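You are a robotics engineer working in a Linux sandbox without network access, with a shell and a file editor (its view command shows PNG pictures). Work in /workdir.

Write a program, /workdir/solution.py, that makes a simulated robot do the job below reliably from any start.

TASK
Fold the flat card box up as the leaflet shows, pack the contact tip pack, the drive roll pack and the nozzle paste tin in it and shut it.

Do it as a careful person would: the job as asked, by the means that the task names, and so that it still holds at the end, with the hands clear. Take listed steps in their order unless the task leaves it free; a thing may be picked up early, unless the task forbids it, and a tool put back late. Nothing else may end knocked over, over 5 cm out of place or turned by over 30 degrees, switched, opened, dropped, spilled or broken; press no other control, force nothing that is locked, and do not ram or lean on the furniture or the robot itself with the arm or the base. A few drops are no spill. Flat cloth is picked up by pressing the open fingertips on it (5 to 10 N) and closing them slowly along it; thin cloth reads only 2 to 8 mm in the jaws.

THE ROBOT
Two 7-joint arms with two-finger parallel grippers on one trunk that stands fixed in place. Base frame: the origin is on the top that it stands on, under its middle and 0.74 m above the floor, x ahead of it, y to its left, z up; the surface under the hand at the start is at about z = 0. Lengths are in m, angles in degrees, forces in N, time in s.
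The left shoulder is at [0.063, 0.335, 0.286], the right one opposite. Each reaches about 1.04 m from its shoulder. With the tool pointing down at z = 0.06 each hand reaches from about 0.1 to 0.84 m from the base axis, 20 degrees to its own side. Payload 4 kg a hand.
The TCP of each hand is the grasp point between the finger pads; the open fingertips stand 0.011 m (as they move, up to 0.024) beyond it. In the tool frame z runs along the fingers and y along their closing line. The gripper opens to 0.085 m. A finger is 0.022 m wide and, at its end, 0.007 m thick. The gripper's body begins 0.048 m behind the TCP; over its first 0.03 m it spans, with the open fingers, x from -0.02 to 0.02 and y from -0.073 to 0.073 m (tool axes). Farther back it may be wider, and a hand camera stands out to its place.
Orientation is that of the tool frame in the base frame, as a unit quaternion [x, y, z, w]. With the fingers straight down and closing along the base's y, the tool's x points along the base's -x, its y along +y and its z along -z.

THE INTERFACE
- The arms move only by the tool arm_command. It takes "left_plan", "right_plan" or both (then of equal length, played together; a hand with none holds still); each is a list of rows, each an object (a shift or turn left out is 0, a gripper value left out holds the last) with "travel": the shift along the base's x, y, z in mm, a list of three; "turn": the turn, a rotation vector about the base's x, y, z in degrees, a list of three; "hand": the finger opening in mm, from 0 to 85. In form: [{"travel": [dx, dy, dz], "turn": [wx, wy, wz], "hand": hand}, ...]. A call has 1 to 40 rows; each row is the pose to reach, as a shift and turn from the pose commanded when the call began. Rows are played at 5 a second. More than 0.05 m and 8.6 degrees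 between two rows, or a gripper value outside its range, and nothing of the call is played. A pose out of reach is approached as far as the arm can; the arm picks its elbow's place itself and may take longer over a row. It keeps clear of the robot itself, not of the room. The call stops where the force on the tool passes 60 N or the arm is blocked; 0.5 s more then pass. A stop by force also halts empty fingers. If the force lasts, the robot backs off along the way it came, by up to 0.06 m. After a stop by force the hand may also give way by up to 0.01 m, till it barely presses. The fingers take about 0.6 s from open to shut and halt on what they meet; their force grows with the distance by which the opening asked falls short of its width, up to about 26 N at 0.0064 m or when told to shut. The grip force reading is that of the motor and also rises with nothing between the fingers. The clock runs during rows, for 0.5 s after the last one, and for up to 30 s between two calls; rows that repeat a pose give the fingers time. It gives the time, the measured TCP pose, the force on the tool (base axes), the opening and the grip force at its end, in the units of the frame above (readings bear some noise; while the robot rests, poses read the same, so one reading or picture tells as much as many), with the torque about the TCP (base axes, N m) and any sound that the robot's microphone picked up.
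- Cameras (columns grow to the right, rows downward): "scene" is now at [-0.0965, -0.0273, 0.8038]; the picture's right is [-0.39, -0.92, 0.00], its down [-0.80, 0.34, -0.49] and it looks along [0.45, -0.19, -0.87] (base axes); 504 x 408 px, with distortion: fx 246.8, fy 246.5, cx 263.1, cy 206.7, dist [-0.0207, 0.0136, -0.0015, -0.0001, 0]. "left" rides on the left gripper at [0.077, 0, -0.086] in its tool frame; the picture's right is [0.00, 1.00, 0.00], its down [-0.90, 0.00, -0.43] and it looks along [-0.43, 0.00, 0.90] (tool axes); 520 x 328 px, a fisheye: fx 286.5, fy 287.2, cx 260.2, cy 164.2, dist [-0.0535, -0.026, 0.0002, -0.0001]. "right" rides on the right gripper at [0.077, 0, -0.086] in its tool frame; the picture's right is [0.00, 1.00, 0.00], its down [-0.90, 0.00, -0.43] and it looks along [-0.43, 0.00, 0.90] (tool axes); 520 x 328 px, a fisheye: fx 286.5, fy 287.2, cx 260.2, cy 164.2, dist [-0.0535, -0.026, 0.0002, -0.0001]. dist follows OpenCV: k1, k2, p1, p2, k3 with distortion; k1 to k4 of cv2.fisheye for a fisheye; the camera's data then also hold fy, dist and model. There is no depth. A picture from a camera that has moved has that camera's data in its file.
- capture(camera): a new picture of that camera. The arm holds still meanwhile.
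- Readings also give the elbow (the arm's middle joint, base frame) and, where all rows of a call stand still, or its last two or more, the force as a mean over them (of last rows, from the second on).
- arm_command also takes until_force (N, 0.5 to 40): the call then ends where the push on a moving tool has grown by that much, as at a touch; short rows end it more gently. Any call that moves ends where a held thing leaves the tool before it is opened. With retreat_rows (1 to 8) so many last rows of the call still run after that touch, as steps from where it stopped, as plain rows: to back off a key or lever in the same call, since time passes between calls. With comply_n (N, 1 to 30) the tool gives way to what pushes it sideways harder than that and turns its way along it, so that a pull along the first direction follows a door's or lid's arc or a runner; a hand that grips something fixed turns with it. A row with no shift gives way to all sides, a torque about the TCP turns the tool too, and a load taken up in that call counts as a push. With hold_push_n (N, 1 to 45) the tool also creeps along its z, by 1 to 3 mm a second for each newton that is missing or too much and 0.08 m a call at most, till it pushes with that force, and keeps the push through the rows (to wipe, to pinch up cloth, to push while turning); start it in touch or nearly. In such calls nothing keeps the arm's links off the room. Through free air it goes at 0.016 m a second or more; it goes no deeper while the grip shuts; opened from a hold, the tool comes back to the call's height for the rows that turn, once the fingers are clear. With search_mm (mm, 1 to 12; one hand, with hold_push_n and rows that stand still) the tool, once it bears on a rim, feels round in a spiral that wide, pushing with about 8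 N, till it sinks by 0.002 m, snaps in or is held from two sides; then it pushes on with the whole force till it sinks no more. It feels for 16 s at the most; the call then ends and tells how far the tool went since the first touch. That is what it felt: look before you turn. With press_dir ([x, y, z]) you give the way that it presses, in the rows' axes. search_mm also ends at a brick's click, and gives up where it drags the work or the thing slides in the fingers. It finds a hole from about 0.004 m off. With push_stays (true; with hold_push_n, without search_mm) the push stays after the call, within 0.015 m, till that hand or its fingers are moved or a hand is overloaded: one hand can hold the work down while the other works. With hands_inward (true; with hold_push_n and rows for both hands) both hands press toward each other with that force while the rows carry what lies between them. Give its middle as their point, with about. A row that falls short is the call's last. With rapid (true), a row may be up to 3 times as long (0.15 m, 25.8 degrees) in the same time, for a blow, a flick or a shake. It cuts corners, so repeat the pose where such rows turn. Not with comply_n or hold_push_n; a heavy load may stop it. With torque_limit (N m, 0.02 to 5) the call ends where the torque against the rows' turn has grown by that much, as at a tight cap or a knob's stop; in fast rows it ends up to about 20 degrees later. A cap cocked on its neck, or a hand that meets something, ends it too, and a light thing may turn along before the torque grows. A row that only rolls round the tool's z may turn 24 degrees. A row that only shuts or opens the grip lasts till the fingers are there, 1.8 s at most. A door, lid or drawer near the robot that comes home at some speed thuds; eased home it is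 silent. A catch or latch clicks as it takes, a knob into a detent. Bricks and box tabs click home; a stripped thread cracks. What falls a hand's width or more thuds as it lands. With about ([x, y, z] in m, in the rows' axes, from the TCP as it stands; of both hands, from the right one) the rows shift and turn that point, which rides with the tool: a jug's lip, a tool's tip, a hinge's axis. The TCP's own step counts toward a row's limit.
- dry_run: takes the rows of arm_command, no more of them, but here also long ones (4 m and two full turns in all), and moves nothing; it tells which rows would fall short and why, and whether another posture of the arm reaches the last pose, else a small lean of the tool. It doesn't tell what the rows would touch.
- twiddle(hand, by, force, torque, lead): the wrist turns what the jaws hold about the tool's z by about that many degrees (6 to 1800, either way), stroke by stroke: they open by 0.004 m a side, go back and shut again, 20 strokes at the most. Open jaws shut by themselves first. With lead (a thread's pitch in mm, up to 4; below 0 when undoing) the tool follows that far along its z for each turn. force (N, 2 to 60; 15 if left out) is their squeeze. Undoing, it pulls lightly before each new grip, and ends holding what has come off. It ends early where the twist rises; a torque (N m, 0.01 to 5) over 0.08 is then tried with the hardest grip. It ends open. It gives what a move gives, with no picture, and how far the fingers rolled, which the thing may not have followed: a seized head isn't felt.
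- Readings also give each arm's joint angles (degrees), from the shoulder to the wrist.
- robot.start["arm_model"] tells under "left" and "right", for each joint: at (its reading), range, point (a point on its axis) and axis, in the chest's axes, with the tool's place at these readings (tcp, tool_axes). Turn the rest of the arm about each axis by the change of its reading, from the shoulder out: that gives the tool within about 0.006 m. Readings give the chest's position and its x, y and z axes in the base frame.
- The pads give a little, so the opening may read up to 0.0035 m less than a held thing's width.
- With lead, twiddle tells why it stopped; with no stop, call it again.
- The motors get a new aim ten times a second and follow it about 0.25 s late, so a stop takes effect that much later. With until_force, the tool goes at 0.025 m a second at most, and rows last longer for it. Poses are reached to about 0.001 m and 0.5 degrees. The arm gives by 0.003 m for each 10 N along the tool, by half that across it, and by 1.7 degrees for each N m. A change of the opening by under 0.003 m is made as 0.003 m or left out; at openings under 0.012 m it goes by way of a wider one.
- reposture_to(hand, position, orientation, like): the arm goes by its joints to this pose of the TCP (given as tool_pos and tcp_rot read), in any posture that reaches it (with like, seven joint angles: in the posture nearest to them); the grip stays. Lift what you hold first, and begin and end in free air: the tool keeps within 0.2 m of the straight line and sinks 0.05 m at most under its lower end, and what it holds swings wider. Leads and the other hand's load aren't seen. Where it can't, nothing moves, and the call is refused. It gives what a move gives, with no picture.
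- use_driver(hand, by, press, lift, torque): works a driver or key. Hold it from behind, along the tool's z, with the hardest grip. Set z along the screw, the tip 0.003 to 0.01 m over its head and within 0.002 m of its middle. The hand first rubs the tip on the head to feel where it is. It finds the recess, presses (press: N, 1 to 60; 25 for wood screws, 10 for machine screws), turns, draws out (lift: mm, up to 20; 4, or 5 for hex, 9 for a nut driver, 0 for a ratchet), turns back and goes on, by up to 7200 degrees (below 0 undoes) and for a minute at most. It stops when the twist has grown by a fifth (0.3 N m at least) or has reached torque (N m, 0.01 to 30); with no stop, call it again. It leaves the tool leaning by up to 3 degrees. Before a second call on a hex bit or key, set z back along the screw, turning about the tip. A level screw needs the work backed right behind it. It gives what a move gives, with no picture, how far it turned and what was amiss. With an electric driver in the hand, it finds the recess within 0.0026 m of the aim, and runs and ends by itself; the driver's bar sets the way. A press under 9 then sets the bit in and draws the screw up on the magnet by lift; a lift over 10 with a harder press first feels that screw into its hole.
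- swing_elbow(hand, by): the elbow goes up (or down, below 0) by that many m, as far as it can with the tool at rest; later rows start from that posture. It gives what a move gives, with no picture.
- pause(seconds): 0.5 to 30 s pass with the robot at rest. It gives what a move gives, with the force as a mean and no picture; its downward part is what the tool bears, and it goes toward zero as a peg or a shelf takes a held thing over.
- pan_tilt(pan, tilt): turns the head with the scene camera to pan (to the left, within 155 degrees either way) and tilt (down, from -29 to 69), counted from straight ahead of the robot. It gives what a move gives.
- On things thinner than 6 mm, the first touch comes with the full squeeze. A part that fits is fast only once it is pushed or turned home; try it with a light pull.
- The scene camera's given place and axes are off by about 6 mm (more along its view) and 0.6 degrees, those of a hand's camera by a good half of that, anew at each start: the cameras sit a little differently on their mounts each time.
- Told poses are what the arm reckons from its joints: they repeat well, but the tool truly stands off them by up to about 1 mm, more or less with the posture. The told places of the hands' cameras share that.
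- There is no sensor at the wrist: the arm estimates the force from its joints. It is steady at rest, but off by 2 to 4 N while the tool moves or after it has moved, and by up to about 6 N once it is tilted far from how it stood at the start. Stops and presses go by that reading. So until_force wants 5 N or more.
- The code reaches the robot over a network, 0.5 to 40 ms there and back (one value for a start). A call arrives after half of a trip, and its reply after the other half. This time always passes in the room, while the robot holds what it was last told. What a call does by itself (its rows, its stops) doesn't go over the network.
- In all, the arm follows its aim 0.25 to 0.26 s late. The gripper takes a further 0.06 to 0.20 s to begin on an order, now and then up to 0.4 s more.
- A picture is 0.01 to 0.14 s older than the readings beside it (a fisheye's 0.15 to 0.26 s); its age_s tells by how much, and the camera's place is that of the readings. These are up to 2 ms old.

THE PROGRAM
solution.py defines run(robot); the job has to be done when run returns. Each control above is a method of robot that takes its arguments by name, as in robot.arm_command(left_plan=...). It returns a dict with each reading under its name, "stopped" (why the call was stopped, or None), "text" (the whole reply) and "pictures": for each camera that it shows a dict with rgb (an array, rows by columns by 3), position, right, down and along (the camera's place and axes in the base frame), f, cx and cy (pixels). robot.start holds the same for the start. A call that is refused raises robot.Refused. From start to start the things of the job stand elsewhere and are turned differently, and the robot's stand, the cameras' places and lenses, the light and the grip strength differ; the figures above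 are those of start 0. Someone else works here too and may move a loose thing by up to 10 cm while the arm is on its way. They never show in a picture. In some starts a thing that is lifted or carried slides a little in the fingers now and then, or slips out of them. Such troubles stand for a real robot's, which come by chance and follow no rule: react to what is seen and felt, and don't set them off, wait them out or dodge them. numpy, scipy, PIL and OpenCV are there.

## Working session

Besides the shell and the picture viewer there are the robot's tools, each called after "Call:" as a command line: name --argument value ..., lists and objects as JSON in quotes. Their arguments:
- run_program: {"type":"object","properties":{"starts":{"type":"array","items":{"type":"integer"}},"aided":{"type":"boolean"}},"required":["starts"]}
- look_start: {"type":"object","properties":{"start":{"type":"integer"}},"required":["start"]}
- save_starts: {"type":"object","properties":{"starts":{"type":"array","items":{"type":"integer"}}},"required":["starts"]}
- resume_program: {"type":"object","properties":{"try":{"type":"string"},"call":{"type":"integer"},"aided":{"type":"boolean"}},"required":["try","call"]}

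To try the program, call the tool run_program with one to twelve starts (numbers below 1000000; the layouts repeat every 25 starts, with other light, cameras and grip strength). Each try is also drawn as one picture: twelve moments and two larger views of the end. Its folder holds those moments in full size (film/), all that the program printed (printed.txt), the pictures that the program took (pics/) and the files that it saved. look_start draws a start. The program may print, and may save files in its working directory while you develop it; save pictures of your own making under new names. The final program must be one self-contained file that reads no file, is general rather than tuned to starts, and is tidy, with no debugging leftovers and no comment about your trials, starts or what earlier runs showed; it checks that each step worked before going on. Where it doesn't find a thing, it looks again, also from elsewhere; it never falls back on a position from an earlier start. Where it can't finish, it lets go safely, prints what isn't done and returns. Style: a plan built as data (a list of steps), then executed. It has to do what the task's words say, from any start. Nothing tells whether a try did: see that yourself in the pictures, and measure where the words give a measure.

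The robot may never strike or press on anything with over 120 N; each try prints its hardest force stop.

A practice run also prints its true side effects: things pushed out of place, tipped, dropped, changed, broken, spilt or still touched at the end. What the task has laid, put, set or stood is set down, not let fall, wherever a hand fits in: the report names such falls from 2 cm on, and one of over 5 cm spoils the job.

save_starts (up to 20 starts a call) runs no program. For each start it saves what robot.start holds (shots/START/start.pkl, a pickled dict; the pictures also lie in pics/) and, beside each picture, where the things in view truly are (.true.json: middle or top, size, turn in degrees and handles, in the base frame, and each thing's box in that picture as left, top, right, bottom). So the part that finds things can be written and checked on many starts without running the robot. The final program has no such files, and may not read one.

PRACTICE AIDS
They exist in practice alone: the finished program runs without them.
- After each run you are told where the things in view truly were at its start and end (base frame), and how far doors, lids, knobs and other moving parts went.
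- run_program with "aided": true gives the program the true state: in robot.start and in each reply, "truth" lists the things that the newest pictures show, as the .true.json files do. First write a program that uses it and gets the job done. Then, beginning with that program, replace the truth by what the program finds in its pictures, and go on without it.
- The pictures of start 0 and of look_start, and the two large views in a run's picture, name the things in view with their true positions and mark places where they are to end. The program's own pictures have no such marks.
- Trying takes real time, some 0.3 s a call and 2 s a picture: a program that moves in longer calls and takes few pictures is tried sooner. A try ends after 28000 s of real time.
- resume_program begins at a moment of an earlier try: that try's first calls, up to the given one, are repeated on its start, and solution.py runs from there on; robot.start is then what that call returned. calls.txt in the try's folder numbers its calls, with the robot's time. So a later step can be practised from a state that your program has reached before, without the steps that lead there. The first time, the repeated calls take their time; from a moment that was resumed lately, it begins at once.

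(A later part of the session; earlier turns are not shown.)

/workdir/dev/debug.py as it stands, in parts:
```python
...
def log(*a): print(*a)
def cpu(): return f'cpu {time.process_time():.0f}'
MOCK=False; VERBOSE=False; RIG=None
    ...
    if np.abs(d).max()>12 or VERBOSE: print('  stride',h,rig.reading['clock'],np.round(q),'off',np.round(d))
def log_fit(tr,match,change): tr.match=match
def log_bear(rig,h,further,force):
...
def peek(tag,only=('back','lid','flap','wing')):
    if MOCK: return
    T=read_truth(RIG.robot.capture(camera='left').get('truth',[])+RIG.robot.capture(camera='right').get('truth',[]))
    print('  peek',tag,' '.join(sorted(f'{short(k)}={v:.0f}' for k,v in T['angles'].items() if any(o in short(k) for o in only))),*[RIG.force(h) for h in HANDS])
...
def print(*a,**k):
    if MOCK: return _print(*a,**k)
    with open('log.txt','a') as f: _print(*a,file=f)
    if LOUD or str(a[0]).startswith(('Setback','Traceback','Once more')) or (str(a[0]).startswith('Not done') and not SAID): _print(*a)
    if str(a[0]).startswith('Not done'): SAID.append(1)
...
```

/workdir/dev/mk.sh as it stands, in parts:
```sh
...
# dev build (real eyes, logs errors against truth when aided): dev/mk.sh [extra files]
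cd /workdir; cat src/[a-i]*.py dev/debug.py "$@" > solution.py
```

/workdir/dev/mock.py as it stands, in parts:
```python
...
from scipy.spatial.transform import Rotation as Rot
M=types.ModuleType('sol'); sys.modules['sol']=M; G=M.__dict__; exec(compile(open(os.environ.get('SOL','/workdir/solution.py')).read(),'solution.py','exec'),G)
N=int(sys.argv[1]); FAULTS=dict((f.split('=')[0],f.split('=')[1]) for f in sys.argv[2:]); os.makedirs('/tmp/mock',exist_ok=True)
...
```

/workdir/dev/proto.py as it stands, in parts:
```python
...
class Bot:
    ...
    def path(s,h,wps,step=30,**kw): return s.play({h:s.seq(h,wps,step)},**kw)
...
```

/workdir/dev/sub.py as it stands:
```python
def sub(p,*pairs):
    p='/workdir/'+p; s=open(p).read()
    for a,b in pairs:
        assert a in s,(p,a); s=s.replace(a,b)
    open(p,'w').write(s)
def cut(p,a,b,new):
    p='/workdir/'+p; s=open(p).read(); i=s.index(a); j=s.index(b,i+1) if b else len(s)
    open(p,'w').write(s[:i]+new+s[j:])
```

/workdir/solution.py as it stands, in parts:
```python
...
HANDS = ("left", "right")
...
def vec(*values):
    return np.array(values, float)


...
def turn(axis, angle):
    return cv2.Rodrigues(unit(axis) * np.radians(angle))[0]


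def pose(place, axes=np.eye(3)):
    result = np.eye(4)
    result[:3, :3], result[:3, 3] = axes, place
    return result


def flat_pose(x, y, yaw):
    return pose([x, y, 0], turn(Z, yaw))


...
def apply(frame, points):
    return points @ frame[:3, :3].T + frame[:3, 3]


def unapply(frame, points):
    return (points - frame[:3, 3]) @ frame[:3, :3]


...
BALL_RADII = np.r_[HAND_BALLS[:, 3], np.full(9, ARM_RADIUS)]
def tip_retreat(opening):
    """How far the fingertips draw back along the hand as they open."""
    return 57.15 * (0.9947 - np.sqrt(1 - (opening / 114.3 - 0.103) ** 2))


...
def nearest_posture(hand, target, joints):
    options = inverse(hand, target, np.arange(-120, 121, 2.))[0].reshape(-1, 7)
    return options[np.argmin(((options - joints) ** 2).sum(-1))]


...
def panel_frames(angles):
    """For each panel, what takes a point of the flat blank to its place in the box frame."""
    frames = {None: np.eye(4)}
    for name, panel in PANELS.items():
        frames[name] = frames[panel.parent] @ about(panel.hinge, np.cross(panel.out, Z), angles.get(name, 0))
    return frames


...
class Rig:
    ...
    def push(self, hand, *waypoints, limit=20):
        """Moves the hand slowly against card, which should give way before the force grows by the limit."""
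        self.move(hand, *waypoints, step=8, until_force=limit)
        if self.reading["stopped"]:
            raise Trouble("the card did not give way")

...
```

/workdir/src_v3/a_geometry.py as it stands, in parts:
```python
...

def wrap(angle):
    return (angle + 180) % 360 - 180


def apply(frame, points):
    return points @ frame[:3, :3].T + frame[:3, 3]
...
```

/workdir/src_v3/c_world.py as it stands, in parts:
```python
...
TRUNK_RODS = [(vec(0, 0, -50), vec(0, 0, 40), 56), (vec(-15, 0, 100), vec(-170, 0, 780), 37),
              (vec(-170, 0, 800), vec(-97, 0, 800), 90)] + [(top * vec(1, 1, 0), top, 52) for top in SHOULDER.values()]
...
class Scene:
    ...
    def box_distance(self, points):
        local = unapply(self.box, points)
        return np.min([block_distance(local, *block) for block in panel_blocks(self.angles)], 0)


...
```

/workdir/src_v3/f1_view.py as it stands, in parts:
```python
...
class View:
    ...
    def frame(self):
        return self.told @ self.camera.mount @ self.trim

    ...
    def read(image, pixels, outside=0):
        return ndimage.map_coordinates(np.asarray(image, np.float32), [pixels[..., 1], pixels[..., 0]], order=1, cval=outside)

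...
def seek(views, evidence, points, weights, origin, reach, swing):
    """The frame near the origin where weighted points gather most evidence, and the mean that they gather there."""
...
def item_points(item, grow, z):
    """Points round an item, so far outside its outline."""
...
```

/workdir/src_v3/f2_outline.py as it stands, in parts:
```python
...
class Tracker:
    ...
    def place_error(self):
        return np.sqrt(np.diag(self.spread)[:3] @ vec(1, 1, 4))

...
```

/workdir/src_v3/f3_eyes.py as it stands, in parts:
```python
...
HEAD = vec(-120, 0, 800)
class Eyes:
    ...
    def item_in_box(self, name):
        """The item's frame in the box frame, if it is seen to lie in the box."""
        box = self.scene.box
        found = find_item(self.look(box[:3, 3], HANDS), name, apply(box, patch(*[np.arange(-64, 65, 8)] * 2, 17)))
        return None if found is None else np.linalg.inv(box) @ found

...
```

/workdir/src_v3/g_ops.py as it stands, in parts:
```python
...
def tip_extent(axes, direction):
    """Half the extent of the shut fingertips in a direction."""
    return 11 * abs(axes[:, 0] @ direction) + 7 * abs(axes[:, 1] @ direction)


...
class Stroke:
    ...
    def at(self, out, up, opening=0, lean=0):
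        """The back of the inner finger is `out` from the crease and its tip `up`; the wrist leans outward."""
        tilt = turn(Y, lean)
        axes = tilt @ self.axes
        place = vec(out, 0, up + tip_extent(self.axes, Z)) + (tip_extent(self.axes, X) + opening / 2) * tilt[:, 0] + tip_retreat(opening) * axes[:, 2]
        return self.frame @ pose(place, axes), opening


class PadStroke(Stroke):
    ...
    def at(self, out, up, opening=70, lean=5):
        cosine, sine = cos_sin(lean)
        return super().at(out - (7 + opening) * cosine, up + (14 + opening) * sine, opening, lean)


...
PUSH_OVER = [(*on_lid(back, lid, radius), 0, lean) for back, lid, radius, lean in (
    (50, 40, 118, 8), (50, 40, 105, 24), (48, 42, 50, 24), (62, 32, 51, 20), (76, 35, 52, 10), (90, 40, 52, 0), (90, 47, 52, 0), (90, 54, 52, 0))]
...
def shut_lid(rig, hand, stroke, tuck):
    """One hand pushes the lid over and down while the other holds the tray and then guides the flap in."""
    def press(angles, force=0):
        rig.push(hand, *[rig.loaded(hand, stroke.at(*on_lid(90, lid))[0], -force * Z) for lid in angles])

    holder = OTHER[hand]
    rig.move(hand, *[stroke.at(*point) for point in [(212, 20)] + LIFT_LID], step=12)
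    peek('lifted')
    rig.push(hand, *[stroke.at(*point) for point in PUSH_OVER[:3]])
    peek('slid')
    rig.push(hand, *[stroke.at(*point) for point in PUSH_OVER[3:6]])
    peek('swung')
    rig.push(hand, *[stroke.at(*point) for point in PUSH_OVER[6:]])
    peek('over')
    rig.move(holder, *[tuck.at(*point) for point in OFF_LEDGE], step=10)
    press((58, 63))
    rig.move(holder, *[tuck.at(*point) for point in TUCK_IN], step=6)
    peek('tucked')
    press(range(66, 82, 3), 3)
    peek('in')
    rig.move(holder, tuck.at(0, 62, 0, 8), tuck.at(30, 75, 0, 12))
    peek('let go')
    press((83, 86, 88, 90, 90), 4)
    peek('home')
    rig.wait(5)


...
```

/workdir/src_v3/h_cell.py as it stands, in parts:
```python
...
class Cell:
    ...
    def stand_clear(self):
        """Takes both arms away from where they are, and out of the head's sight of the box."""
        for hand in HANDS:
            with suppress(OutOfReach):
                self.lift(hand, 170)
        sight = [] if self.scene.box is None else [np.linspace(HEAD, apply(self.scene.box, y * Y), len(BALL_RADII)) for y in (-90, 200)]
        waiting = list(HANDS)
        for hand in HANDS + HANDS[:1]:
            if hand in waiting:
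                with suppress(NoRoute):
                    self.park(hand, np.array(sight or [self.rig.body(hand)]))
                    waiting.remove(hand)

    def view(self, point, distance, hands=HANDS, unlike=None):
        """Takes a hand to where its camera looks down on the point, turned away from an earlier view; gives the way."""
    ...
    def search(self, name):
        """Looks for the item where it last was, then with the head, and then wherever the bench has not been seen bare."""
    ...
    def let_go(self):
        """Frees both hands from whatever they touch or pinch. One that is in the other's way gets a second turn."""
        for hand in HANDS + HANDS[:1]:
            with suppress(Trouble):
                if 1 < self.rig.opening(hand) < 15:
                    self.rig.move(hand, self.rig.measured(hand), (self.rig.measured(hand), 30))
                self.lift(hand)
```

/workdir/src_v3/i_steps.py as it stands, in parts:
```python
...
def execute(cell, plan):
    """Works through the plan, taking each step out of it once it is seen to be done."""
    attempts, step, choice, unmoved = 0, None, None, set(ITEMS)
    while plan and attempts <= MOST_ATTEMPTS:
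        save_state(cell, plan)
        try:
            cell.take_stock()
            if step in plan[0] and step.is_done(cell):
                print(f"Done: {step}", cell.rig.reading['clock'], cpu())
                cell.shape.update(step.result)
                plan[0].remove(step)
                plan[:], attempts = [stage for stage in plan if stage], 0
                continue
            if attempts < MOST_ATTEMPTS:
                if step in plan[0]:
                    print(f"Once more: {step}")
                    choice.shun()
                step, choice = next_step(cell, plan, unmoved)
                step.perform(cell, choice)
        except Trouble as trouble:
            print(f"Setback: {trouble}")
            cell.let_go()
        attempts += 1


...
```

```bash
cd /workdir && cat src/f1_view.py src/f2_outline.py
```

```text
# ---------------------------------------------------------------- pictures

TABLE_WARMTH, CARD_WARMTH = -0.235, 0.43     # log of red over blue, against neutral grey
WARMTH_BINS = np.linspace(-1, 1, 201)


class Camera:
    """What has been learned about one camera: its colour cast and how it sits on its mount."""

    def __init__(self, columns):
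        self.columns, self.mount, self.votes = columns, np.eye(4), np.zeros(len(WARMTH_BINS) - 1)

    def cast(self, warmths):
        """The warmth of neutral grey, told from where grey, table and card cluster in all pictures so far."""
        self.votes += np.histogram(warmths, WARMTH_BINS)[0]
        votes, casts = np.sqrt(ndimage.gaussian_filter1d(self.votes, 2)), np.arange(-0.16, 0.27, 0.005)
        fit = sum(np.interp(casts + known, WARMTH_BINS[1:] - 0.005, votes) for known in (TABLE_WARMTH, 0, CARD_WARMTH))
        return casts[fit.argmax()]


class View:
    """One picture, with what its pixels look like."""

    def __init__(self, camera, picture, scene, balls, radii):
        self.camera, self.lens, self.scene, self.trim = camera, picture, scene, np.eye(4)
        self.told = pose(1000 * np.array(picture["position"]), np.column_stack([picture[k] for k in ("right", "down", "along")]))
        self.rgb = np.asarray(picture["rgb"], np.float32)
        red, green, blue = np.moveaxis(np.log(cv2.GaussianBlur(self.rgb, (0, 0), 0.7) + 2), -1, 0)
        self.shade, self.light = green, np.exp(green) / np.percentile(np.exp(green), 85)
        cast = camera.cast((red - blue)[self.light > 0.4])
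        self.warmth, self.green = red - blue - cast, green - (red + blue) / 2
        self.table = (np.abs(self.warmth + 0.3) < 0.15) & (np.abs(self.green) < 0.07) & (self.light > 0.25)
        self.card = (self.warmth > 0.24) & (self.warmth < 1.2) & (np.abs(self.green - 0.07) < 0.12) & (self.light > 0.1)
        self.hidden = self.covered(self.ball_rims(balls, radii))
        self.shown = 1 - self.hidden.astype(np.float32)
        self.kind = (self.card.astype(np.float32) - self.table) * self.shown

    @property
    def frame(self):
        return self.told @ self.camera.mount @ self.trim

    def leaflet_pixels(self):
        corners = np.vstack([LEAFLET_FACE, LEAFLET_FACE[:2] * vec(1, -1, 1)]) * 1.03
        return self.covered([apply(self.scene.leaflet, np.vstack([np.linspace(a, b, 12) for a, b in product(corners, corners)]))])

    def blind_pixels(self):
        """Where the robot or the leaflet hides the bench."""
        return self.hidden | self.leaflet_pixels()

    @cached_property
    def backdrop(self):
        """Like kind, but without the card that the leaflet's drawings show."""
        return np.where(self.leaflet_pixels() & self.card, 0, self.kind)

    def project(self, points):
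        """Pixels for points in the base frame; far off the picture for points that are out of view."""
        x, y, z = np.moveaxis(unapply(self.frame, points), -1, 0)
        lens, k, off_axis = self.lens, self.lens["dist"], np.hypot(x, y) + 1e-9
        angle = np.arctan2(off_axis, z)
        if lens["model"] == "fisheye":
            square = angle * angle
            scale = angle * (1 + square * (k[0] + square * (k[1] + square * (k[2] + square * k[3])))) / off_axis
            u, v = x * scale, y * scale
        else:
            x, y = x / np.maximum(z, 1), y / np.maximum(z, 1)
            square = x * x + y * y
            scale = 1 + square * (k[0] + square * (k[1] + square * k[4]))
            u = x * scale + 2 * k[2] * x * y + k[3] * (square + 2 * x * x)
            v = y * scale + 2 * k[3] * x * y + k[2] * (square + 2 * y * y)
        return np.stack([np.where(angle < 1.02, lens["cx"] + lens["f"] * u, -999), lens["cy"] + lens["fy"] * v], -1)

    @staticmethod
    def read(image, pixels, outside=0):
        return ndimage.map_coordinates(np.asarray(image, np.float32), [pixels[..., 1], pixels[..., 0]], order=1, cval=outside)

    def at(self, image, points, outside=0):
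        return self.read(image, self.project(points), outside)

    def ball_rims(self, balls, radii):
        far = norm(balls - self.frame[:3, 3]) > radii + 25
        balls, radii = balls[far], radii[far]
        sight = unit(balls - self.frame[:3, 3])
        across = unit(np.cross(sight, self.frame[:3, 0] + 0.01))
        cosine, sine = cos_sin(np.arange(0, 360, 20)[:, None, None])
        return np.swapaxes(balls + radii[:, None] * (cosine * across + sine * np.cross(sight, across)), 0, 1)

    def covered(self, clouds):
        """The pixels inside the outlines of some clouds of points."""
        mask = np.zeros(self.light.shape, np.uint8)
        for cloud in clouds:
            pixels = self.project(cloud)
            pixels = pixels[pixels[:, 0] > -999].round().astype(np.int32)
            if len(pixels) > 2:
                cv2.fillConvexPoly(mask, cv2.convexHull(pixels), 1)
        return mask > 0


def seek(views, evidence, points, weights, origin, reach, swing):
    """The frame near the origin where weighted points gather most evidence, and the mean that they gather there."""
    size = norm(points).max()
    step = max(min(max(reach) / 4, size / 10), max(reach) / 20)
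    spin = min(np.degrees(step / size) * 1.7, 12)
    evidence = [np.asarray(image, np.float32) for image in evidence]
    xs, ys, yaws = [np.arange(-(limit // pitch), limit // pitch + 1) * pitch for limit, pitch in zip((*reach, swing), (step, step, spin))]
    while True:
        frames = grid_frames(origin, xs, ys, yaws).reshape(-1, 4, 4)
        scores = np.concatenate([sum(view.at(image, placed(part, points)) for view, image in zip(views, evidence)) @ weights
                                 for part in np.array_split(frames, len(frames) // 2000 + 1)])
        origin = frames[scores.argmax()]
        if step < 1.2:
            return origin, scores.max() / np.abs(weights).sum()
        step, spin = step / 2, spin / 2
        xs = ys = np.arange(-3, 4) * step
        yaws = np.arange(-3, 4) * spin if swing else [0]


def patch(xs, ys, z=0):
    return np.stack(np.broadcast_arrays(np.asarray(xs, float)[:, None], ys, z), -1).reshape(-1, 3)


def bench_points(scene, pitch, z=0):
    return apply(scene.bench, patch(*[np.arange(-half, half, pitch) for half in scene.bench_half], z))


def find_bench(views):
    """The frame and half sizes of the blue top. Its back is the long side along which the dark wall stands."""
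    steps = np.arange(-1300, 1300, 6)
    points = patch(steps, steps)
    votes = sum(view.at((2 * (view.table & (view.warmth < -0.17)) - 1) * ~view.hidden, points) for view in views)
    labels = ndimage.label(ndimage.binary_opening(votes.reshape(len(steps), -1) > 0.3, np.ones((7, 7))))[0].ravel()
    points = points[(labels > 0) & (np.bincount(labels)[labels] > 700)]
    if not len(points):
        raise Trouble("the bench is not in sight")

    def extent(yaw):
        return np.percentile(unapply(flat_pose(0, 0, yaw), points)[:, :2], (0.3, 99.7), axis=0) + vec(-4, 4)[:, None]

    yaw = min(np.arange(0, 90, 0.5), key=lambda yaw: np.diff(extent(yaw), axis=0).prod())
    yaw += 90 * np.diff(extent(yaw), axis=0).argmax()
    low, high = extent(yaw)
    middle, half = flat_pose(0, 0, yaw) @ flat_pose(*(low + high) / 2, 0), (high - low) / 2
    beyond = patch(np.linspace(-half[0], half[0], 40), half[1] + vec(30, 60))
    return min((middle, middle @ flat_pose(0, 0, 180)), key=lambda frame: np.nanmedian(
        [view.at(view.light, apply(frame, beyond), np.nan) for view in views])), half


def leaflet_points(xs, shares):
    """Points of the leaflet's face, by how far up it they are."""
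    return np.vstack([patch(xs, LEAFLET_FACE[0, 1:2] + share * (LEAFLET_FACE[2, 1] - LEAFLET_FACE[0, 1]), share * LEAFLET_FACE[2, 2])
                      for share in shares])


def find_leaflet(views, origin, reach, swing):
    """Fits the leaning board to the cream pixels, with bare table before it and beside it."""
    evidence = []
    for view in views:
        cream = np.clip((cv2.GaussianBlur(view.warmth, (0, 0), 1) - 0.02) / 0.03, -0.3, 1) * np.where(view.card, 0.3, 1)
        evidence.append(np.where(view.table | (view.light < 0.45), -1, cream) * ~view.hidden)
    across = np.linspace(-204, 204, 9)
    inside = np.vstack([leaflet_points(across, (0.02, 0.25, 0.5, 0.75, 0.98)), patch(across[[0, -1]], vec(0, 85))])
    outside = np.vstack([leaflet_points((-217, 217), np.linspace(0, 1, 7)), patch(across, vec(-104))])
    return seek(views, evidence, np.vstack([inside, outside]), np.r_[np.ones(len(inside)), -np.ones(len(outside))], origin, reach, swing)[0]


def face_points(angles, spacing):
    """Points spread over the faces of all panels, in the box frame, and the panel that each is on."""
    frames, grid = panel_frames(angles), patch(np.arange(-6, 7) * spacing, np.arange(-186, 318, spacing), CARD / 2)
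    inside = (PANEL_PLANES[..., :3] @ grid.T - PANEL_PLANES[..., 3:]).max(1) < -0.5
    return np.vstack([apply(frames[name], grid[chosen]) for name, chosen in zip(PANELS, inside)])


def find_box(views, scene):
    """For each quarter turn of the box in its present shape, the place where it covers most card and least table."""
    evidence = [(view.card - 2.0 * view.table) * ~view.blind_pixels() for view in views]
    spots, points = bench_points(scene, 12), face_points(scene.angles, 22)
    card = spots[np.any([view.at(image, spots) > 0.5 for view, image in zip(views, evidence)], 0)]
    if len(card) < 30:
        raise Trouble("the box is not in sight")
    middle = pose(points.mean(0) * vec(1, 1, 0))
    return [seek(views, evidence, unapply(middle, points), np.ones(len(points)), flat_pose(*np.median(card, 0)[:2], yaw), (130, 130), 45)[0]
            @ np.linalg.inv(middle) for yaw in range(0, 360, 90)]


def item_tint(view, name):
    """How strongly the pixels show the item's colour; they count as coloured from 1 on."""
    tint = ITEMS[name].tint
    return (tint[0] * view.warmth + tint[1] * view.green) / tint[2] * (view.light > 0.04)


def item_points(item, grow, z):
    """Points round an item, so far outside its outline."""
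    half = item.size[:2] / 2 + grow
    if item.round:
        return np.column_stack([*(half[:, None] * cos_sin(np.arange(0, 360, 20))), np.full(18, z)])
    shares = np.linspace(-1, 1, 5)
    return np.vstack([patch(half[0] * shares, half[1] * vec(-1, 1), z), patch(half[0] * vec(-1, 1), half[1] * shares[1:-1], z)])


def find_item(views, name, spots):
    """The item's frame, if a patch of its colour and size shows near one of the spots."""
    item = ITEMS[name]
    blind = [view.blind_pixels() for view in views]
    colours = [(item_tint(view, name) > 1) & ~mask for view, mask in zip(views, blind)]
    votes = sum(view.at(ndimage.uniform_filter(colour * 1.0, 5), spots) for view, colour in zip(views, colours))
    if votes.max() < 0.15:
        return None
    start = np.median(spots[(norm(spots - spots[votes.argmax()]) < 50) & (votes > 0.3 * votes.max())], 0)
    near = [k for k, view in enumerate(views) if view.at(~blind[k], start[None])[0] > 0.5]
    near = sorted(near, key=lambda k: norm(views[k].frame[:3, 3] - start))[:2]
    evidence = [ndimage.gaussian_filter(np.where((views[k].table | views[k].card) & ~colours[k], -1., 1), 1.2) * ~blind[k] for k in near]
    inside = np.vstack([item_points(item, grow, z) for grow, z in ((-2, item.size[2]), (-9, item.size[2]), (-2, item.bright_from + 2))])
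    outside = np.vstack([item_points(item, 3, z) for z in (item.bright_from, item.size[2])])
    frame, score = seek([views[k] for k in near], evidence, np.vstack([inside, outside]),
                        np.r_[np.ones(len(inside)), np.full(len(outside), -0.5)], pose(start * vec(1, 1, 0)), (28, 28), 90 * (not item.round))
    return frame if score > 0.2 * len(near) else None


# ---------------------------------------------------------------- fitting the box to pictures

CREASES = list(PANELS)[1:]
CLEAR_LEAD = 3     # so many more edge points must speak for one angle than for another
CREASE_RANGES = {"ear": (-75, 135), "front": (0, 93), "top": (0, 99), "inner": (0, 108), "back": (0, 93), "lid": (0, 96)}


def ancestry(name):
    return [name] + ancestry(PANELS[name].parent) if name else []


def rim_samples(spacing):
    """Points along the outlines of the flat panels, the outlines' directions there and the panels' numbers."""
    samples = [(a + (k + 0.5) / count * (b - a), unit(b - a), number)
               for number, panel in enumerate(PANELS.values()) for a, b in zip(panel.outline, np.roll(panel.outline, -1, 0))
               for count in [round(norm(b - a) / spacing)] for k in range(count)]
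    return [np.array(column) for column in zip(*samples)]


RIM_POINTS, RIM_DIRECTIONS, RIM_PANELS = rim_samples(10)
RIM_POINTS[(RIM_POINTS[:, 1] == INNER_EDGE) & (np.abs(np.abs(RIM_POINTS[:, 0]) - 48) < 17), 1] -= TAB
RIM_CREASES = np.array([[crease in ancestry(name) for crease in CREASES] for name in PANELS])[RIM_PANELS]
COARSE_RIMS = [np.linspace(panel.outline, np.roll(panel.outline, -1, 0), 5).reshape(-1, 3) for panel in PANELS.values()]
HINGE_POINTS = np.array([PANELS[name].hinge for name in CREASES])
HINGE_AXES = np.array([np.cross(PANELS[name].out, Z) for name in CREASES])


def rotated(frames, vectors):
    return np.einsum("nij,nj->ni", frames[:, :3, :3], vectors)


def depth_behind(frames, eye, points):
    """How far beyond each point its line of sight first meets a panel."""
    normals = PANEL_PLANES[..., :3] @ np.swapaxes(frames[:, :3, :3], 1, 2)
    closing = (normals @ (points - eye).T).astype(np.float32) + 1e-6
    shares = (PANEL_PLANES[..., 3:] - normals @ (eye - frames[:, :3, 3])[..., None]).astype(np.float32) / closing
    enter, leave = np.where(closing < 0, shares, 0).max(1), np.where(closing > 0, shares, np.inf).min(1)
    return (np.where(enter < leave, enter, np.inf).min(0) - 1) * norm(points - eye)


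class Outline:
    """The edges that a box of this place and shape would show in a view."""

    def __init__(self, view, box, angles):
        self.view, self.box, eye = view, box, view.frame[:3, 3]
        self.frames = box @ np.array([frame for name, frame in panel_frames(angles).items() if name])
        points = rotated(self.frames[RIM_PANELS], RIM_POINTS) + self.frames[RIM_PANELS, :3, 3]
        samples = np.flatnonzero(view.at(view.shown, points) > 0.9)
        across = unit(np.cross(rotated(self.frames[RIM_PANELS[samples]], RIM_DIRECTIONS[samples]), points[samples] - eye))
        self.samples, self.across = np.tile(samples, 2), np.vstack([across, -across])
        facing = np.abs((self.across * self.frames[RIM_PANELS[self.samples], :3, 2]).sum(1, keepdims=True))
        self.points = points[self.samples] + CARD / 2 * facing * self.across
        self.pixel = norm(self.points - eye) / view.lens["f"]
        self.margin = 1.5 + 1.3 * self.pixel
        self.drop = depth_behind(self.frames, eye, self.points + 0.5 * self.across)
        self.free = np.isinf(self.drop)
        beyond = (self.points + (self.margin[:, None] + 1) * self.across)[self.free]
        self.drop[self.free] = depth_behind(self.frames, eye, beyond)
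        self.free = np.isinf(self.drop)

    def profiles(self, image, offsets, chosen=slice(None)):
        """What the image holds at these offsets [edge point, n] across the edges."""
        return self.view.at(image, self.points[chosen, None] + offsets[..., None] * self.across[chosen, None])

    def matches(self):
        """For each edge point, from -1 where the picture contradicts it to 1 where it shows the edge."""
        inner, outer = self.profiles(self.view.kind, self.margin[:, None] * vec(-1, 1)).T
        matches = np.minimum(inner, -self.profiles(self.view.backdrop, self.margin[:, None])[:, 0] * self.free)
        step = ~self.free & (self.drop > 8) & (self.points[:, 2] > 3 * CARD) & (inner > 0.5) & (outer > 0.5)
        contrast = np.ptp(self.profiles(self.view.shade, self.margin[step, None] * np.linspace(-1.2, 0.6, 5), step), axis=1)
        matches[step] = np.clip((contrast - 0.15) / 0.15, -0.7, 1)
        return matches

    def levers(self):
        """How far each edge point moves across itself for a unit change of the box's place, its angles and the camera's mount."""
        camera, points, across = self.view.frame, self.points, self.across
        hinges = rotated(self.frames[1:], HINGE_POINTS) + self.frames[1:, :3, 3]
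        folds = (np.cross(points[:, None] - hinges, across[:, None]) * rotated(self.frames[1:], HINGE_AXES)).sum(-1)
        return np.column_stack([across[:, :2], np.radians(np.cross(points - self.box[:3, 3], across)[:, 2]),
                                np.radians(folds) * RIM_CREASES[self.samples], -across @ camera[:3, :3],
                                -np.radians(np.cross(points - camera[:3, 3], across) @ camera[:3, :3])])

    def misses(self, reach):
        """The points of the silhouette near which card gives way to table, and how far outside them it does."""
        chosen = np.flatnonzero(self.free)
        offsets = reach[chosen, None] * np.linspace(-1, 1, 41)
        warmth = self.profiles(self.view.warmth, offsets, chosen) - 0.13
        crossing = (warmth[:, :-1] > 0) & (warmth[:, 1:] <= 0)
        share = warmth[:, :-1] / np.where(crossing, -np.diff(warmth), np.inf)
        found = np.where(crossing, offsets[:, :-1] + share * np.diff(offsets), 999)
        found = found[np.arange(len(found)), np.abs(found).argmin(1)]
        chosen, found = chosen[found < 999], found[found < 999]
        inner, outer = self.profiles(self.view.kind, found[:, None] + self.margin[chosen, None] * vec(-1, 1), chosen).T
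        clean = (inner > 0.5) & (outer < -0.5)
        return chosen[clean], found[clean]


def agreement(views, box, angles):
    return sum(Outline(view, box, angles).matches().sum() for view in views)


def silhouette_match(views, box, angles):
    """The share of the box's silhouette that is where it should be, of all that can be checked."""
    matches = np.concatenate([outline.matches()[outline.free] for outline in (Outline(view, box, angles) for view in views)])
    return (matches > 0.3).sum() / ((np.abs(matches) > 0.3).sum() + 3)


def crease_range(name):
    return CREASE_RANGES.get(name[0] if isinstance(name, tuple) else name, (0, 135))


def rough_fit(views, box, angles, creases):
    """The place nearby and the angles of these creases with which the box covers most card and least of anything else."""
    evidence = [(view.card * 1.0 - (view.table | ((np.abs(view.warmth) < 0.15) & (view.light > 0.3)))) * view.shown for view in views]

    def state(values):
        return box @ flat_pose(*values[:3]), {**angles, **dict(zip(creases, values[3:]))}

    def misfit(values):
        place, shape = state(values)
        rims = [apply(place @ frame, rim) for frame, rim in zip(list(panel_frames(shape).values())[1:], COARSE_RIMS)]
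        return -sum(image[view.covered(rims)].sum() for view, image in zip(views, evidence))

    bounds = [(-40, 40), (-40, 40), (-12, 12), *map(crease_range, creases)]
    return state(optimize.differential_evolution(misfit, bounds, popsize=5, maxiter=30, tol=0, polish=False, seed=0).x)


def scan_crease(views, box, angles, name, reach):
    """The angle of one crease that agrees best with the views, and by how much it beats clearly different ones.

    The angle given stands unless the views speak against it."""
    low, high = crease_range(name)
    trials = np.arange(low, high + 1, 3.)
    trials = trials[np.abs(trials - angles[name]) <= reach]
    scores = ndimage.gaussian_filter1d([agreement(views, box, {**angles, name: angle}) for angle in trials], 0.6, mode="nearest")
    chances = scores - CLEAR_LEAD * np.minimum(np.abs(trials - angles[name]) / 15, 1)
    off = np.abs(trials - trials[chances.argmax()])
    return (np.average(trials[off < 7], weights=np.exp((chances[off < 7] - chances.max()) / 3)),
            scores[off < 7].max() - scores[off > 13].max(initial=-99))


def small_move(change):
    return pose(change[:3], Rotation.from_rotvec(np.radians(change[3:])).as_matrix())


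@dataclass
class Fit:
    match: float
    box: np.ndarray
    angles: dict
    spread: np.ndarray
    change: np.ndarray


class Tracker:
    """An iterated Kalman filter for the box's place, its crease angles and how the cameras sit on their mounts."""
    MOUNT_ERRORS = {"scene": (6, 0.6), "left": (3, 0.35), "right": (3, 0.35)}
    PICTURE_ERRORS = np.repeat((0.6, 0.1), 3)
    BOX = 3 + len(CREASES)

    def __init__(self, scene):
        self.scene = scene
        self.cameras = {name: Camera(self.BOX + 6 * k + np.arange(6)) for k, name in enumerate(self.MOUNT_ERRORS)}
        self.spread = np.diag(np.r_[np.full(self.BOX, 0.1), np.repeat(list(self.MOUNT_ERRORS.values()), 3)] ** 2)

    def widened(self, shift, yaw, creases):
        """The spread, with more doubt about the box's place and about some creases."""
        errors = np.r_[shift, shift, yaw, [creases.get(name, 0) for name in CREASES]]
        return self.spread + np.diag(np.pad(errors, (0, len(self.spread) - self.BOX)) ** 2)

    def settle(self, name, angle, error):
        k = 3 + CREASES.index(name)
        self.spread[k], self.spread[:, k] = 0, 0
        self.scene.angles[name], self.spread[k, k] = angle, error ** 2

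    def place_error(self):
        return np.sqrt(np.diag(self.spread)[:3] @ vec(1, 1, 4))

    def fit(self, views, first_box, first_angles, first_spread):
        """Fits all to the silhouettes, from a first guess."""
        size, box, angles = len(first_spread), first_box, first_angles
        prior = linalg.block_diag(first_spread, np.diag(np.tile(self.PICTURE_ERRORS, len(views)) ** 2))
        spread, change = prior, np.zeros(len(prior))
        for narrowing in (1, 0.7, 0.45, 0.25, 0.1, 0, 0):
            information = np.linalg.inv(prior)
            pull = -information @ change
            for k, view in enumerate(views):
                outline, columns = Outline(view, box, angles), np.r_[:self.BOX, view.camera.columns, size + 6 * k + np.arange(6)]
                levers = np.zeros((len(outline.points), len(prior)))
                levers[:, columns] = outline.levers()[:, np.r_[:self.BOX + 6, -6:0]]
                unsure = np.sqrt(((levers @ (spread + narrowing ** 2 * prior)) * levers).sum(1))
                chosen, misses = outline.misses(outline.margin + 2.5 * unsure)
                levers, noise = levers[chosen], np.hypot(0.5, 0.3 * outline.pixel[chosen])
                weights = 1 / (noise ** 2 * (1 + len(chosen) / 25) * (1 + (misses / (1.5 * noise + unsure[chosen])) ** 2) ** 2)
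                information = information + levers.T * weights @ levers
                pull += levers.T @ (weights * misses)
            spread = np.linalg.inv(information)
            change += spread @ pull
            box = shifted(first_box @ flat_pose(0, 0, change[2]), [*change[:2], 0])
            angles = {name: first_angles.get(name, 0) + step for name, step in zip(CREASES, change[3:])}
            for view, own in zip(views, change[size:].reshape(-1, 6)):
                view.trim = small_move(change[view.camera.columns] + own)
        match = silhouette_match(views, box, angles)
        for view in views:
            view.trim = np.eye(4)
        log_fit(self, match, change)
        return Fit(match, box, angles, spread[:size, :size], change)

    def adopt(self, fit):
        self.scene.box, self.scene.angles, self.spread = fit.box, fit.angles, fit.spread
        for camera in self.cameras.values():
            camera.mount = camera.mount @ small_move(fit.change[camera.columns])
```

```bash
cd /workdir && python3 - <<'E'
import sys; sys.path.insert(0,'dev')
from sub import sub,cut
sub('src/g_ops.py',("""    peek('lifted')
    rig.push(hand, *[stroke.at(*point) for point in PUSH_OVER[:3]])
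    peek('slid')
    rig.push(hand, *[stroke.at(*point) for point in PUSH_OVER[3:6]])
    peek('swung')
    rig.push(hand, *[stroke.at(*point) for point in PUSH_OVER[6:]])
""","""    rig.push(hand, *[stroke.at(*point) for point in PUSH_OVER])
"""),("press((83, 86, 88, 90, 90), 4)","press((83, 86, 88, 90, 92, 92), 4)"))
sub('src/f2_outline.py',("""    def place_error(self):
        return np.sqrt(np.diag(self.spread)[:3] @ vec(1, 1, 4))

""",""))
sub('dev/debug.py',("def log_fit(","Tracker.place_error=lambda s: np.sqrt(np.diag(s.spread)[:3] @ vec(1, 1, 4))\ndef log_fit("))
sub('src/f1_view.py',("in the box frame, and the panel that each is on.","in the box frame."))
sub('src/i_steps.py',("""                print(f"Done: {step}", cell.rig.reading['clock'], cpu())
""","""                print(f"Done: {step}")
                log('   at', cell.rig.reading['clock'], cpu())
"""),("""        except Trouble as trouble:
            print(f"Setback""","""        except (Trouble, ValueError) as trouble:     # the latter comes from a search with nothing to choose from
            print(f"Setback"""),("""    with suppress(Trouble):
        cell.stand_clear()
    for stage""","""    with suppress(Trouble, ValueError):
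        cell.stand_clear()
    for stage"""))
sub('src/h_cell.py',("""        waiting = list(HANDS)
""","""        waiting = [] if self.scene.bench is None else list(HANDS)
"""))
E
cat > dev/final.py <<'E'
"""Builds the final solution.py (no hooks) and checks it statically."""
import glob,re,ast,builtins,collections,sys
parts=[open(p).read().strip('\n') for p in sorted(glob.glob('/workdir/src/[a-i]*.py'))]
text='\n\n\n'.join(parts)+'\n'
text=''.join(l for l in text.splitlines(True) if not re.match(r'\s*(log|log_\w+|peek|save_state)\(',l))
text=re.sub(r'\n{4,}','\n\n\n',text)
tree=ast.parse(text)
defs=collections.Counter(); uses=collections.Counter()
for n in ast.walk(tree):
    if isinstance(n,(ast.FunctionDef,ast.ClassDef)): defs[n.name]+=1
    elif isinstance(n,ast.Name): (uses if isinstance(n.ctx,ast.Load) else defs)[n.id]+=1
    elif isinstance(n,ast.Attribute): (uses if isinstance(n.ctx,ast.Load) else defs)[n.attr]+=1
    elif isinstance(n,ast.alias): defs[(n.asname or n.name).split('.')[0]]+=1
    elif isinstance(n,ast.arg): defs[n.arg]+=1
    elif isinstance(n,ast.ExceptHandler) and n.name: defs[n.name]+=1
print('never used:',[d for d in defs if not uses[d] and not d.startswith('__')])
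print('undefined:',{n.id for n in ast.walk(tree) if isinstance(n,ast.Name) and n.id not in defs and not hasattr(builtins,n.id)})
for f in ast.walk(tree):
    if isinstance(f,ast.FunctionDef):
        st={n.id for n in ast.walk(f) if isinstance(n,ast.Name) and isinstance(n.ctx,ast.Store)}|{a.arg for a in f.args.args+f.args.kwonlyargs}
        ld={n.id for n in ast.walk(f) if isinstance(n,ast.Name) and isinstance(n.ctx,ast.Load)}
        if st-ld-{'_','self'}: print('  unused in',f.name,st-ld-{'_','self'})
lines=text.splitlines(); print(len(lines),'lines; over 140:',[k+1 for k,l in enumerate(lines) if len(l)>140])
print('suspicious:',[l.strip() for l in lines if re.search(r'truth|open\(|pickle|debug|TODO|\baided\b',l)])
open(sys.argv[1] if len(sys.argv)>1 else '/workdir/solution.py','w').write(text)
E
python3 dev/final.py; cat dev/mk1.sh; sed -n 1,12p dev/mock.py | cut -c1-200; grep -n "G\.get\|G\[" dev/mock.py | cut -c1-220; tail -n 12 dev/mock.py | cut -c1-240
```

```text
never used: ['wrap', 'run', '_']
undefined: set()
  unused in job {'scene'}
  unused in act {'choice'}
  unused in act {'choice'}
  unused in crowding {'scene'}
2373 lines; over 140: [1089, 1565, 1660, 1662, 1735, 2106]
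suspicious: []
#!/bin/bash
# mock one start with faults, short report: dev/mk1.sh START [faults]
cd /workdir; export OMP_NUM_THREADS=1 OPENBLAS_NUM_THREADS=1; f=/tmp/mock/$1.txt; timeout 500 python3 dev/mock.py "$@" > $f 2>&1
echo "$*: done $(grep -c ^Done $f) slides $(grep -c ^slide $f) drag $(grep -c DRAG $f) reach $(grep -c REACH $f) inspect $(grep -c inspect $f) faults $(grep -c FAULT $f) bad $(grep -c BAD $f) setbacks $(grep -c Setback $f) | $(grep -m1 'Not done' $f | cut -c10-) | $(grep -m1 Traceback $f) $(tail -1 $f | cut -c1-90)"
"""Kinematic stand-in for the robot with a crude renderer. usage: mock.py START [fault ...]"""
import sys, os, pickle, json, numpy as np, time, cv2, types
from scipy.spatial.transform import Rotation as Rot
M=types.ModuleType('sol'); sys.modules['sol']=M; G=M.__dict__; exec(compile(open(os.environ.get('SOL','/workdir/solution.py')).read(),'solution.py','exec'),G)
N=int(sys.argv[1]); FAULTS=dict((f.split('=')[0],f.split('=')[1]) for f in sys.argv[2:]); os.makedirs('/tmp/mock',exist_ok=True)
G['MOCK']='/tmp/mock/states_'+sys.argv[1]; open(G['MOCK']+'.pkl','wb')
globals().update({k:v for k,v in G.items() if not k.startswith('__') and k not in('print','run')})
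BL=eval(open('/workdir/dev/leaflets.txt').read()); rng=np.random.default_rng(N+int(FAULTS.get('seed',0)))
W=Scene(); HELD={}; FLAGS=set()
for f in ('scene','left','right'):
  for t in json.load(open(f'/workdir/shots/{N}/pics/000_{f}.true.json'))['things']:
    if 'centre' not in t: continue
6:G['MOCK']='/tmp/mock/states_'+sys.argv[1]; open(G['MOCK']+'.pkl','wb')
55:TNAME={v:k for k,v in G.get('TN',{}).items()}
121:def tip_up(*a,old=G['tip_up']): old(*a); W.angles[W.crease]=rng.uniform(0,15) if rng.random()<float(FAULTS.get('fold',0)) else 30+10*(W.crease=='inner')
122:G['tip_up']=tip_up
136:    def new(rig,hand,grip,start,goal,old=G[name],sd=sd):
141:    G[name]=new
143:    m=Mock(N); t=time.time(); G['run'](m)
    cls.act=new
for c in Fold.__subclasses__(): hook(c)
for name,sd in(('slide_by_wall',2),('drag_flat',10)):
    def new(rig,hand,grip,start,goal,old=G[name],sd=sd):
        FLAGS.add('fold'); old(rig,hand,grip,start,goal); FLAGS.clear(); b=goal@flat_pose(*rng.normal(0,sd,2),rng.normal(0,sd/4))
        for n,f in W.items.items():
            if np.abs(unapply(W.box,f[:3,3])).max()<80: W.items[n]=b@np.linalg.inv(W.box)@f
        W.box=b
    G[name]=new
if __name__=='__main__':
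    m=Mock(N); t=time.time(); G['run'](m)
    print('mock ok',m.n,'calls',round(m.t),'s; cpu',round(time.time()-t),'inside',sum(np.abs(unapply(W.box,f[:3,3])).max()<70 for f in W.items.values()))
```

```bash
cd /workdir && python3 - <<'E'
import sys; sys.path.insert(0,'dev')
from sub import sub,cut
sub('src/a_geometry.py',("""def wrap(angle):
    return (angle + 180) % 360 - 180


""",""))
sub('dev/debug.py',("def cpu():","def wrap(a): return (a+180)%360-180\ndef cpu():"))
sub('dev/mock.py',("BL=eval(","def wrap(a): return (a+180)%360-180\nBL=eval("))
E
python3 dev/final.py >/dev/null; awk 'length>135 {print FILENAME":"FNR": "$0}' src/*.py | grep -v "log(" 
```

```text
src/c_world.py:85: TRUNK_BALLS = np.array([(*point, radius) for start, end, radius in TRUNK_RODS[:2] + TRUNK_RODS[3:] + [(vec(0, 0, 85), vec(70, 0, 85), 32)]
src/d_plan.py:277:             guess = nearest_posture(self.hand, target @ pose(np.zeros(3), turn(self.rng.normal(size=3), self.rng.uniform(0, 25))), joints)
src/f1_view.py:104:     xs, ys, yaws = [np.arange(-(limit // pitch), limit // pitch + 1) * pitch for limit, pitch in zip((*reach, swing), (step, step, spin))]
src/f1_view.py:162:     return seek(views, evidence, np.vstack([inside, outside]), np.r_[np.ones(len(inside)), -np.ones(len(outside))], origin, reach, swing)[0]
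src/f1_view.py:180:     return [seek(views, evidence, unapply(middle, points), np.ones(len(points)), flat_pose(*np.median(card, 0)[:2], yaw), (130, 130), 45)[0]
src/f1_view.py:210:     evidence = [ndimage.gaussian_filter(np.where((views[k].table | views[k].card) & ~colours[k], -1., 1), 1.2) * ~blind[k] for k in near]
src/f1_view.py:211:     inside = np.vstack([item_points(item, grow, z) for grow, z in ((-2, item.size[2]), (-9, item.size[2]), (-2, item.bright_from + 2))])
src/f1_view.py:214:                         np.r_[np.ones(len(inside)), np.full(len(outside), -0.5)], pose(start * vec(1, 1, 0)), (28, 28), 90 * (not item.round))
src/f3_eyes.py:183:         spots = spots[(np.max([view.at(-view.kind, spots) for view in self.panorama], 0) < 0.5) & (scene.box_distance(spots) > 20)][::2]
src/g_ops.py:22:     blocks = {frame.round().tobytes(): (frame, half) for angles in states for frame, half in panel_blocks(angles) if frame[2, 2] < 0.99}
src/g_ops.py:63:         poses = [frame @ pose([out, 0, up], turn(Y, sum(lean)) @ axes) for out, up, *lean in [(length + 14, 80), (length + 14, 3)] + keys]
src/g_ops.py:79:         place = vec(out, 0, up + tip_extent(self.axes, Z)) + (tip_extent(self.axes, X) + opening / 2) * tilt[:, 0] + tip_retreat(opening) * axes[:, 2]
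src/g_ops.py:176: STAND_UP = [(out, up, 0, 24) for out, up in ((84, 46), (82, 20), (66, 8), (50, 9), (39, 22), (23, 36), (11, 44), (1, 48), (1, 64), (-7, 66))]
src/g_ops.py:178: GATHER = [(-16, 59), (-17, 60, 24), (-17, 60, 48), (-17, 60, 70), (-17, 59, 70, 20), (-18, 59, 54, 20), (-24, 58, 44, 20), (-38, 54, 46, 16)]
src/g_ops.py:180: ROLL_DOWN = [(-47, 49, 48, 13), (-51, 45, 50, 12), (-49, 36, 45, 6), (-45, 28, 43), (-41, 21, 40, -5), (-39, 13, 40, -8), (-37, 6, 39, -8)]
src/g_ops.py:256:     (50, 40, 118, 8), (50, 40, 105, 24), (48, 42, 50, 24), (62, 32, 51, 20), (76, 35, 52, 10), (90, 40, 52, 0), (90, 47, 52, 0), (90, 54, 52, 0))]
src/h_cell.py:58:         sight = [] if self.scene.box is None else [np.linspace(HEAD, apply(self.scene.box, y * Y), len(BALL_RADII)) for y in (-90, 200)]
src/i_steps.py:96:         states = [{**shape, "front": front, "top": top, "inner": top} for front, top in ((0, 6), (12, 15), (45, 10), (90, 0), (90, 25), (90, 45), (90, 70))]
```

```bash
cd /workdir && python3 - <<'E'
import sys; sys.path.insert(0,'dev')
from sub import sub,cut
sub('src/c_world.py',("TRUNK_BALLS = np.array([(*point, radius) for start, end, radius in TRUNK_RODS[:2]","TRUNK_BALLS = np.array([(*point, radius)\n                        for start, end, radius in TRUNK_RODS[:2]"))
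sub('src/d_plan.py',("""            guess = nearest_posture(self.hand, target @ pose(np.zeros(3), turn(self.rng.normal(size=3), self.rng.uniform(0, 25))), joints)
""","""            tilt = turn(self.rng.normal(size=3), self.rng.uniform(0, 25))
            guess = nearest_posture(self.hand, target @ pose(np.zeros(3), tilt), joints)
"""))
sub('src/f1_view.py',("* pitch for limit, pitch in zip((*reach","* pitch\n                    for limit, pitch in zip((*reach"),
("""    return seek(views, evidence, np.vstack([inside, outside]), np.r_[np.ones(len(inside)), -np.ones(len(outside))], origin, reach, swing)[0]
""","""    weights = np.r_[np.ones(len(inside)), -np.ones(len(outside))]
    return seek(views, evidence, np.vstack([inside, outside]), weights, origin, reach, swing)[0]
"""),
("""    return [seek(views, evidence, unapply(middle, points), np.ones(len(points)), flat_pose(*np.median(card, 0)[:2], yaw), (130, 130), 45)[0]
            @ np.linalg.inv(middle) for yaw in range(0, 360, 90)]
""","""    origins = [flat_pose(*np.median(card, 0)[:2], yaw) for yaw in range(0, 360, 90)]
    return [seek(views, evidence, unapply(middle, points), np.ones(len(points)), origin, (130, 130), 45)[0] @ np.linalg.inv(middle)
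            for origin in origins]
"""),
("1.2) * ~blind[k] for k in near]","1.2) * ~blind[k]\n                for k in near]"),
("np.vstack([item_points(item, grow, z) for grow, z in ((-2, item.size[2])","np.vstack([item_points(item, grow, z)\n                        for grow, z in ((-2, item.size[2])"),
("""    frame, score = seek([views[k] for k in near], evidence, np.vstack([inside, outside]),
                        np.r_[np.ones(len(inside)), np.full(len(outside), -0.5)], pose(start * vec(1, 1, 0)), (28, 28), 90 * (not item.round))
""","""    weights = np.r_[np.ones(len(inside)), np.full(len(outside), -0.5)]
    frame, score = seek([views[k] for k in near], evidence, np.vstack([inside, outside]), weights,
                        pose(start * vec(1, 1, 0)), (28, 28), 90 * (not item.round))
"""))
sub('src/f3_eyes.py',("""        spots = spots[(np.max([view.at(-view.kind, spots) for view in self.panorama], 0) < 0.5) & (scene.box_distance(spots) > 20)][::2]
""","""        bare = np.max([view.at(-view.kind, spots) for view in self.panorama], 0)
        spots = spots[(bare < 0.5) & (scene.box_distance(spots) > 20)][::2]
"""))
sub('src/g_ops.py',("(frame, half) for angles in states for frame, half in panel_blocks","(frame, half)\n              for angles in states for frame, half in panel_blocks"),
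("@ axes) for out, up, *lean in [(length + 14, 80)","@ axes)\n                 for out, up, *lean in [(length + 14, 80)"),
("""        place = vec(out, 0, up + tip_extent(self.axes, Z)) + (tip_extent(self.axes, X) + opening / 2) * tilt[:, 0] + tip_retreat(opening) * axes[:, 2]
        return self.frame @ pose(place, axes), opening
""","""        place = vec(out, 0, up + tip_extent(self.axes, Z)) + (tip_extent(self.axes, X) + opening / 2) * tilt[:, 0]
        return self.frame @ pose(place + tip_retreat(opening) * axes[:, 2], axes), opening
"""),
("for out, up in ((84, 46), (82, 20)","for out, up in (\n    (84, 46), (82, 20)"),
("(-17, 60, 70), (-17, 59, 70, 20)","(-17, 60, 70),\n          (-17, 59, 70, 20)"),
("(-45, 28, 43), (-41, 21, 40, -5)","(-45, 28, 43),\n             (-41, 21, 40, -5)"),
("(62, 32, 51, 20), (76, 35","(62, 32, 51, 20),\n    (76, 35"))
sub('src/h_cell.py',("""        sight = [] if self.scene.box is None else [np.linspace(HEAD, apply(self.scene.box, y * Y), len(BALL_RADII)) for y in (-90, 200)]
""","""        box = self.scene.box
        sight = [] if box is None else [np.linspace(HEAD, apply(box, y * Y), len(BALL_RADII)) for y in (-90, 200)]
"""))
sub('src/i_steps.py',(""""inner": top} for front, top in ((0, 6)""",""""inner": top}\n                  for front, top in ((0, 6)"""))
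E
python3 dev/final.py; export OMP_NUM_THREADS=1 OPENBLAS_NUM_THREADS=1; dev/allmock.sh "4 13"; head -30 /tmp/mock/4.txt; cp solution.py final_v1.py
```

```text
never used: ['run', '_']
undefined: set()
  unused in job {'scene'}
  unused in act {'choice'}
  unused in act {'choice'}
  unused in crowding {'scene'}
2386 lines; over 140: []
suspicious: []
4: done 16 slides 0 drag 0 reach 1 inspect 0 faults 0 bad 0 setbacks 0 |  |  mock ok 637 calls 785 s; cpu 45 inside 3
13: done 16 slides 0 drag 0 reach 0 inspect 0 faults 0 bad 0 setbacks 0 |  |  mock ok 703 calls 868 s; cpu 46 inside 3
REACH 215 right [ 0.204 -0.507  0.048] 1
Done: raise the right side
Done: raise the left side
Done: fold the right back ear in
Done: fold the left front ear in
Done: fold the right front ear in
Done: fold the left back ear in
Done: roll the front wall over the ears and lock it
Done: bend the lid's flap up as a handle
Done: fold the back wall up and lay the lid back
Done: fold the lid's left wing
Done: fold the lid's flap
Done: fold the lid's right wing
Done: pack the contact tip pack
Done: pack the drive roll pack
Done: pack the nozzle paste tin
Done: shut the lid and tuck it in
mock ok 637 calls 785 s; cpu 45 inside 3
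```

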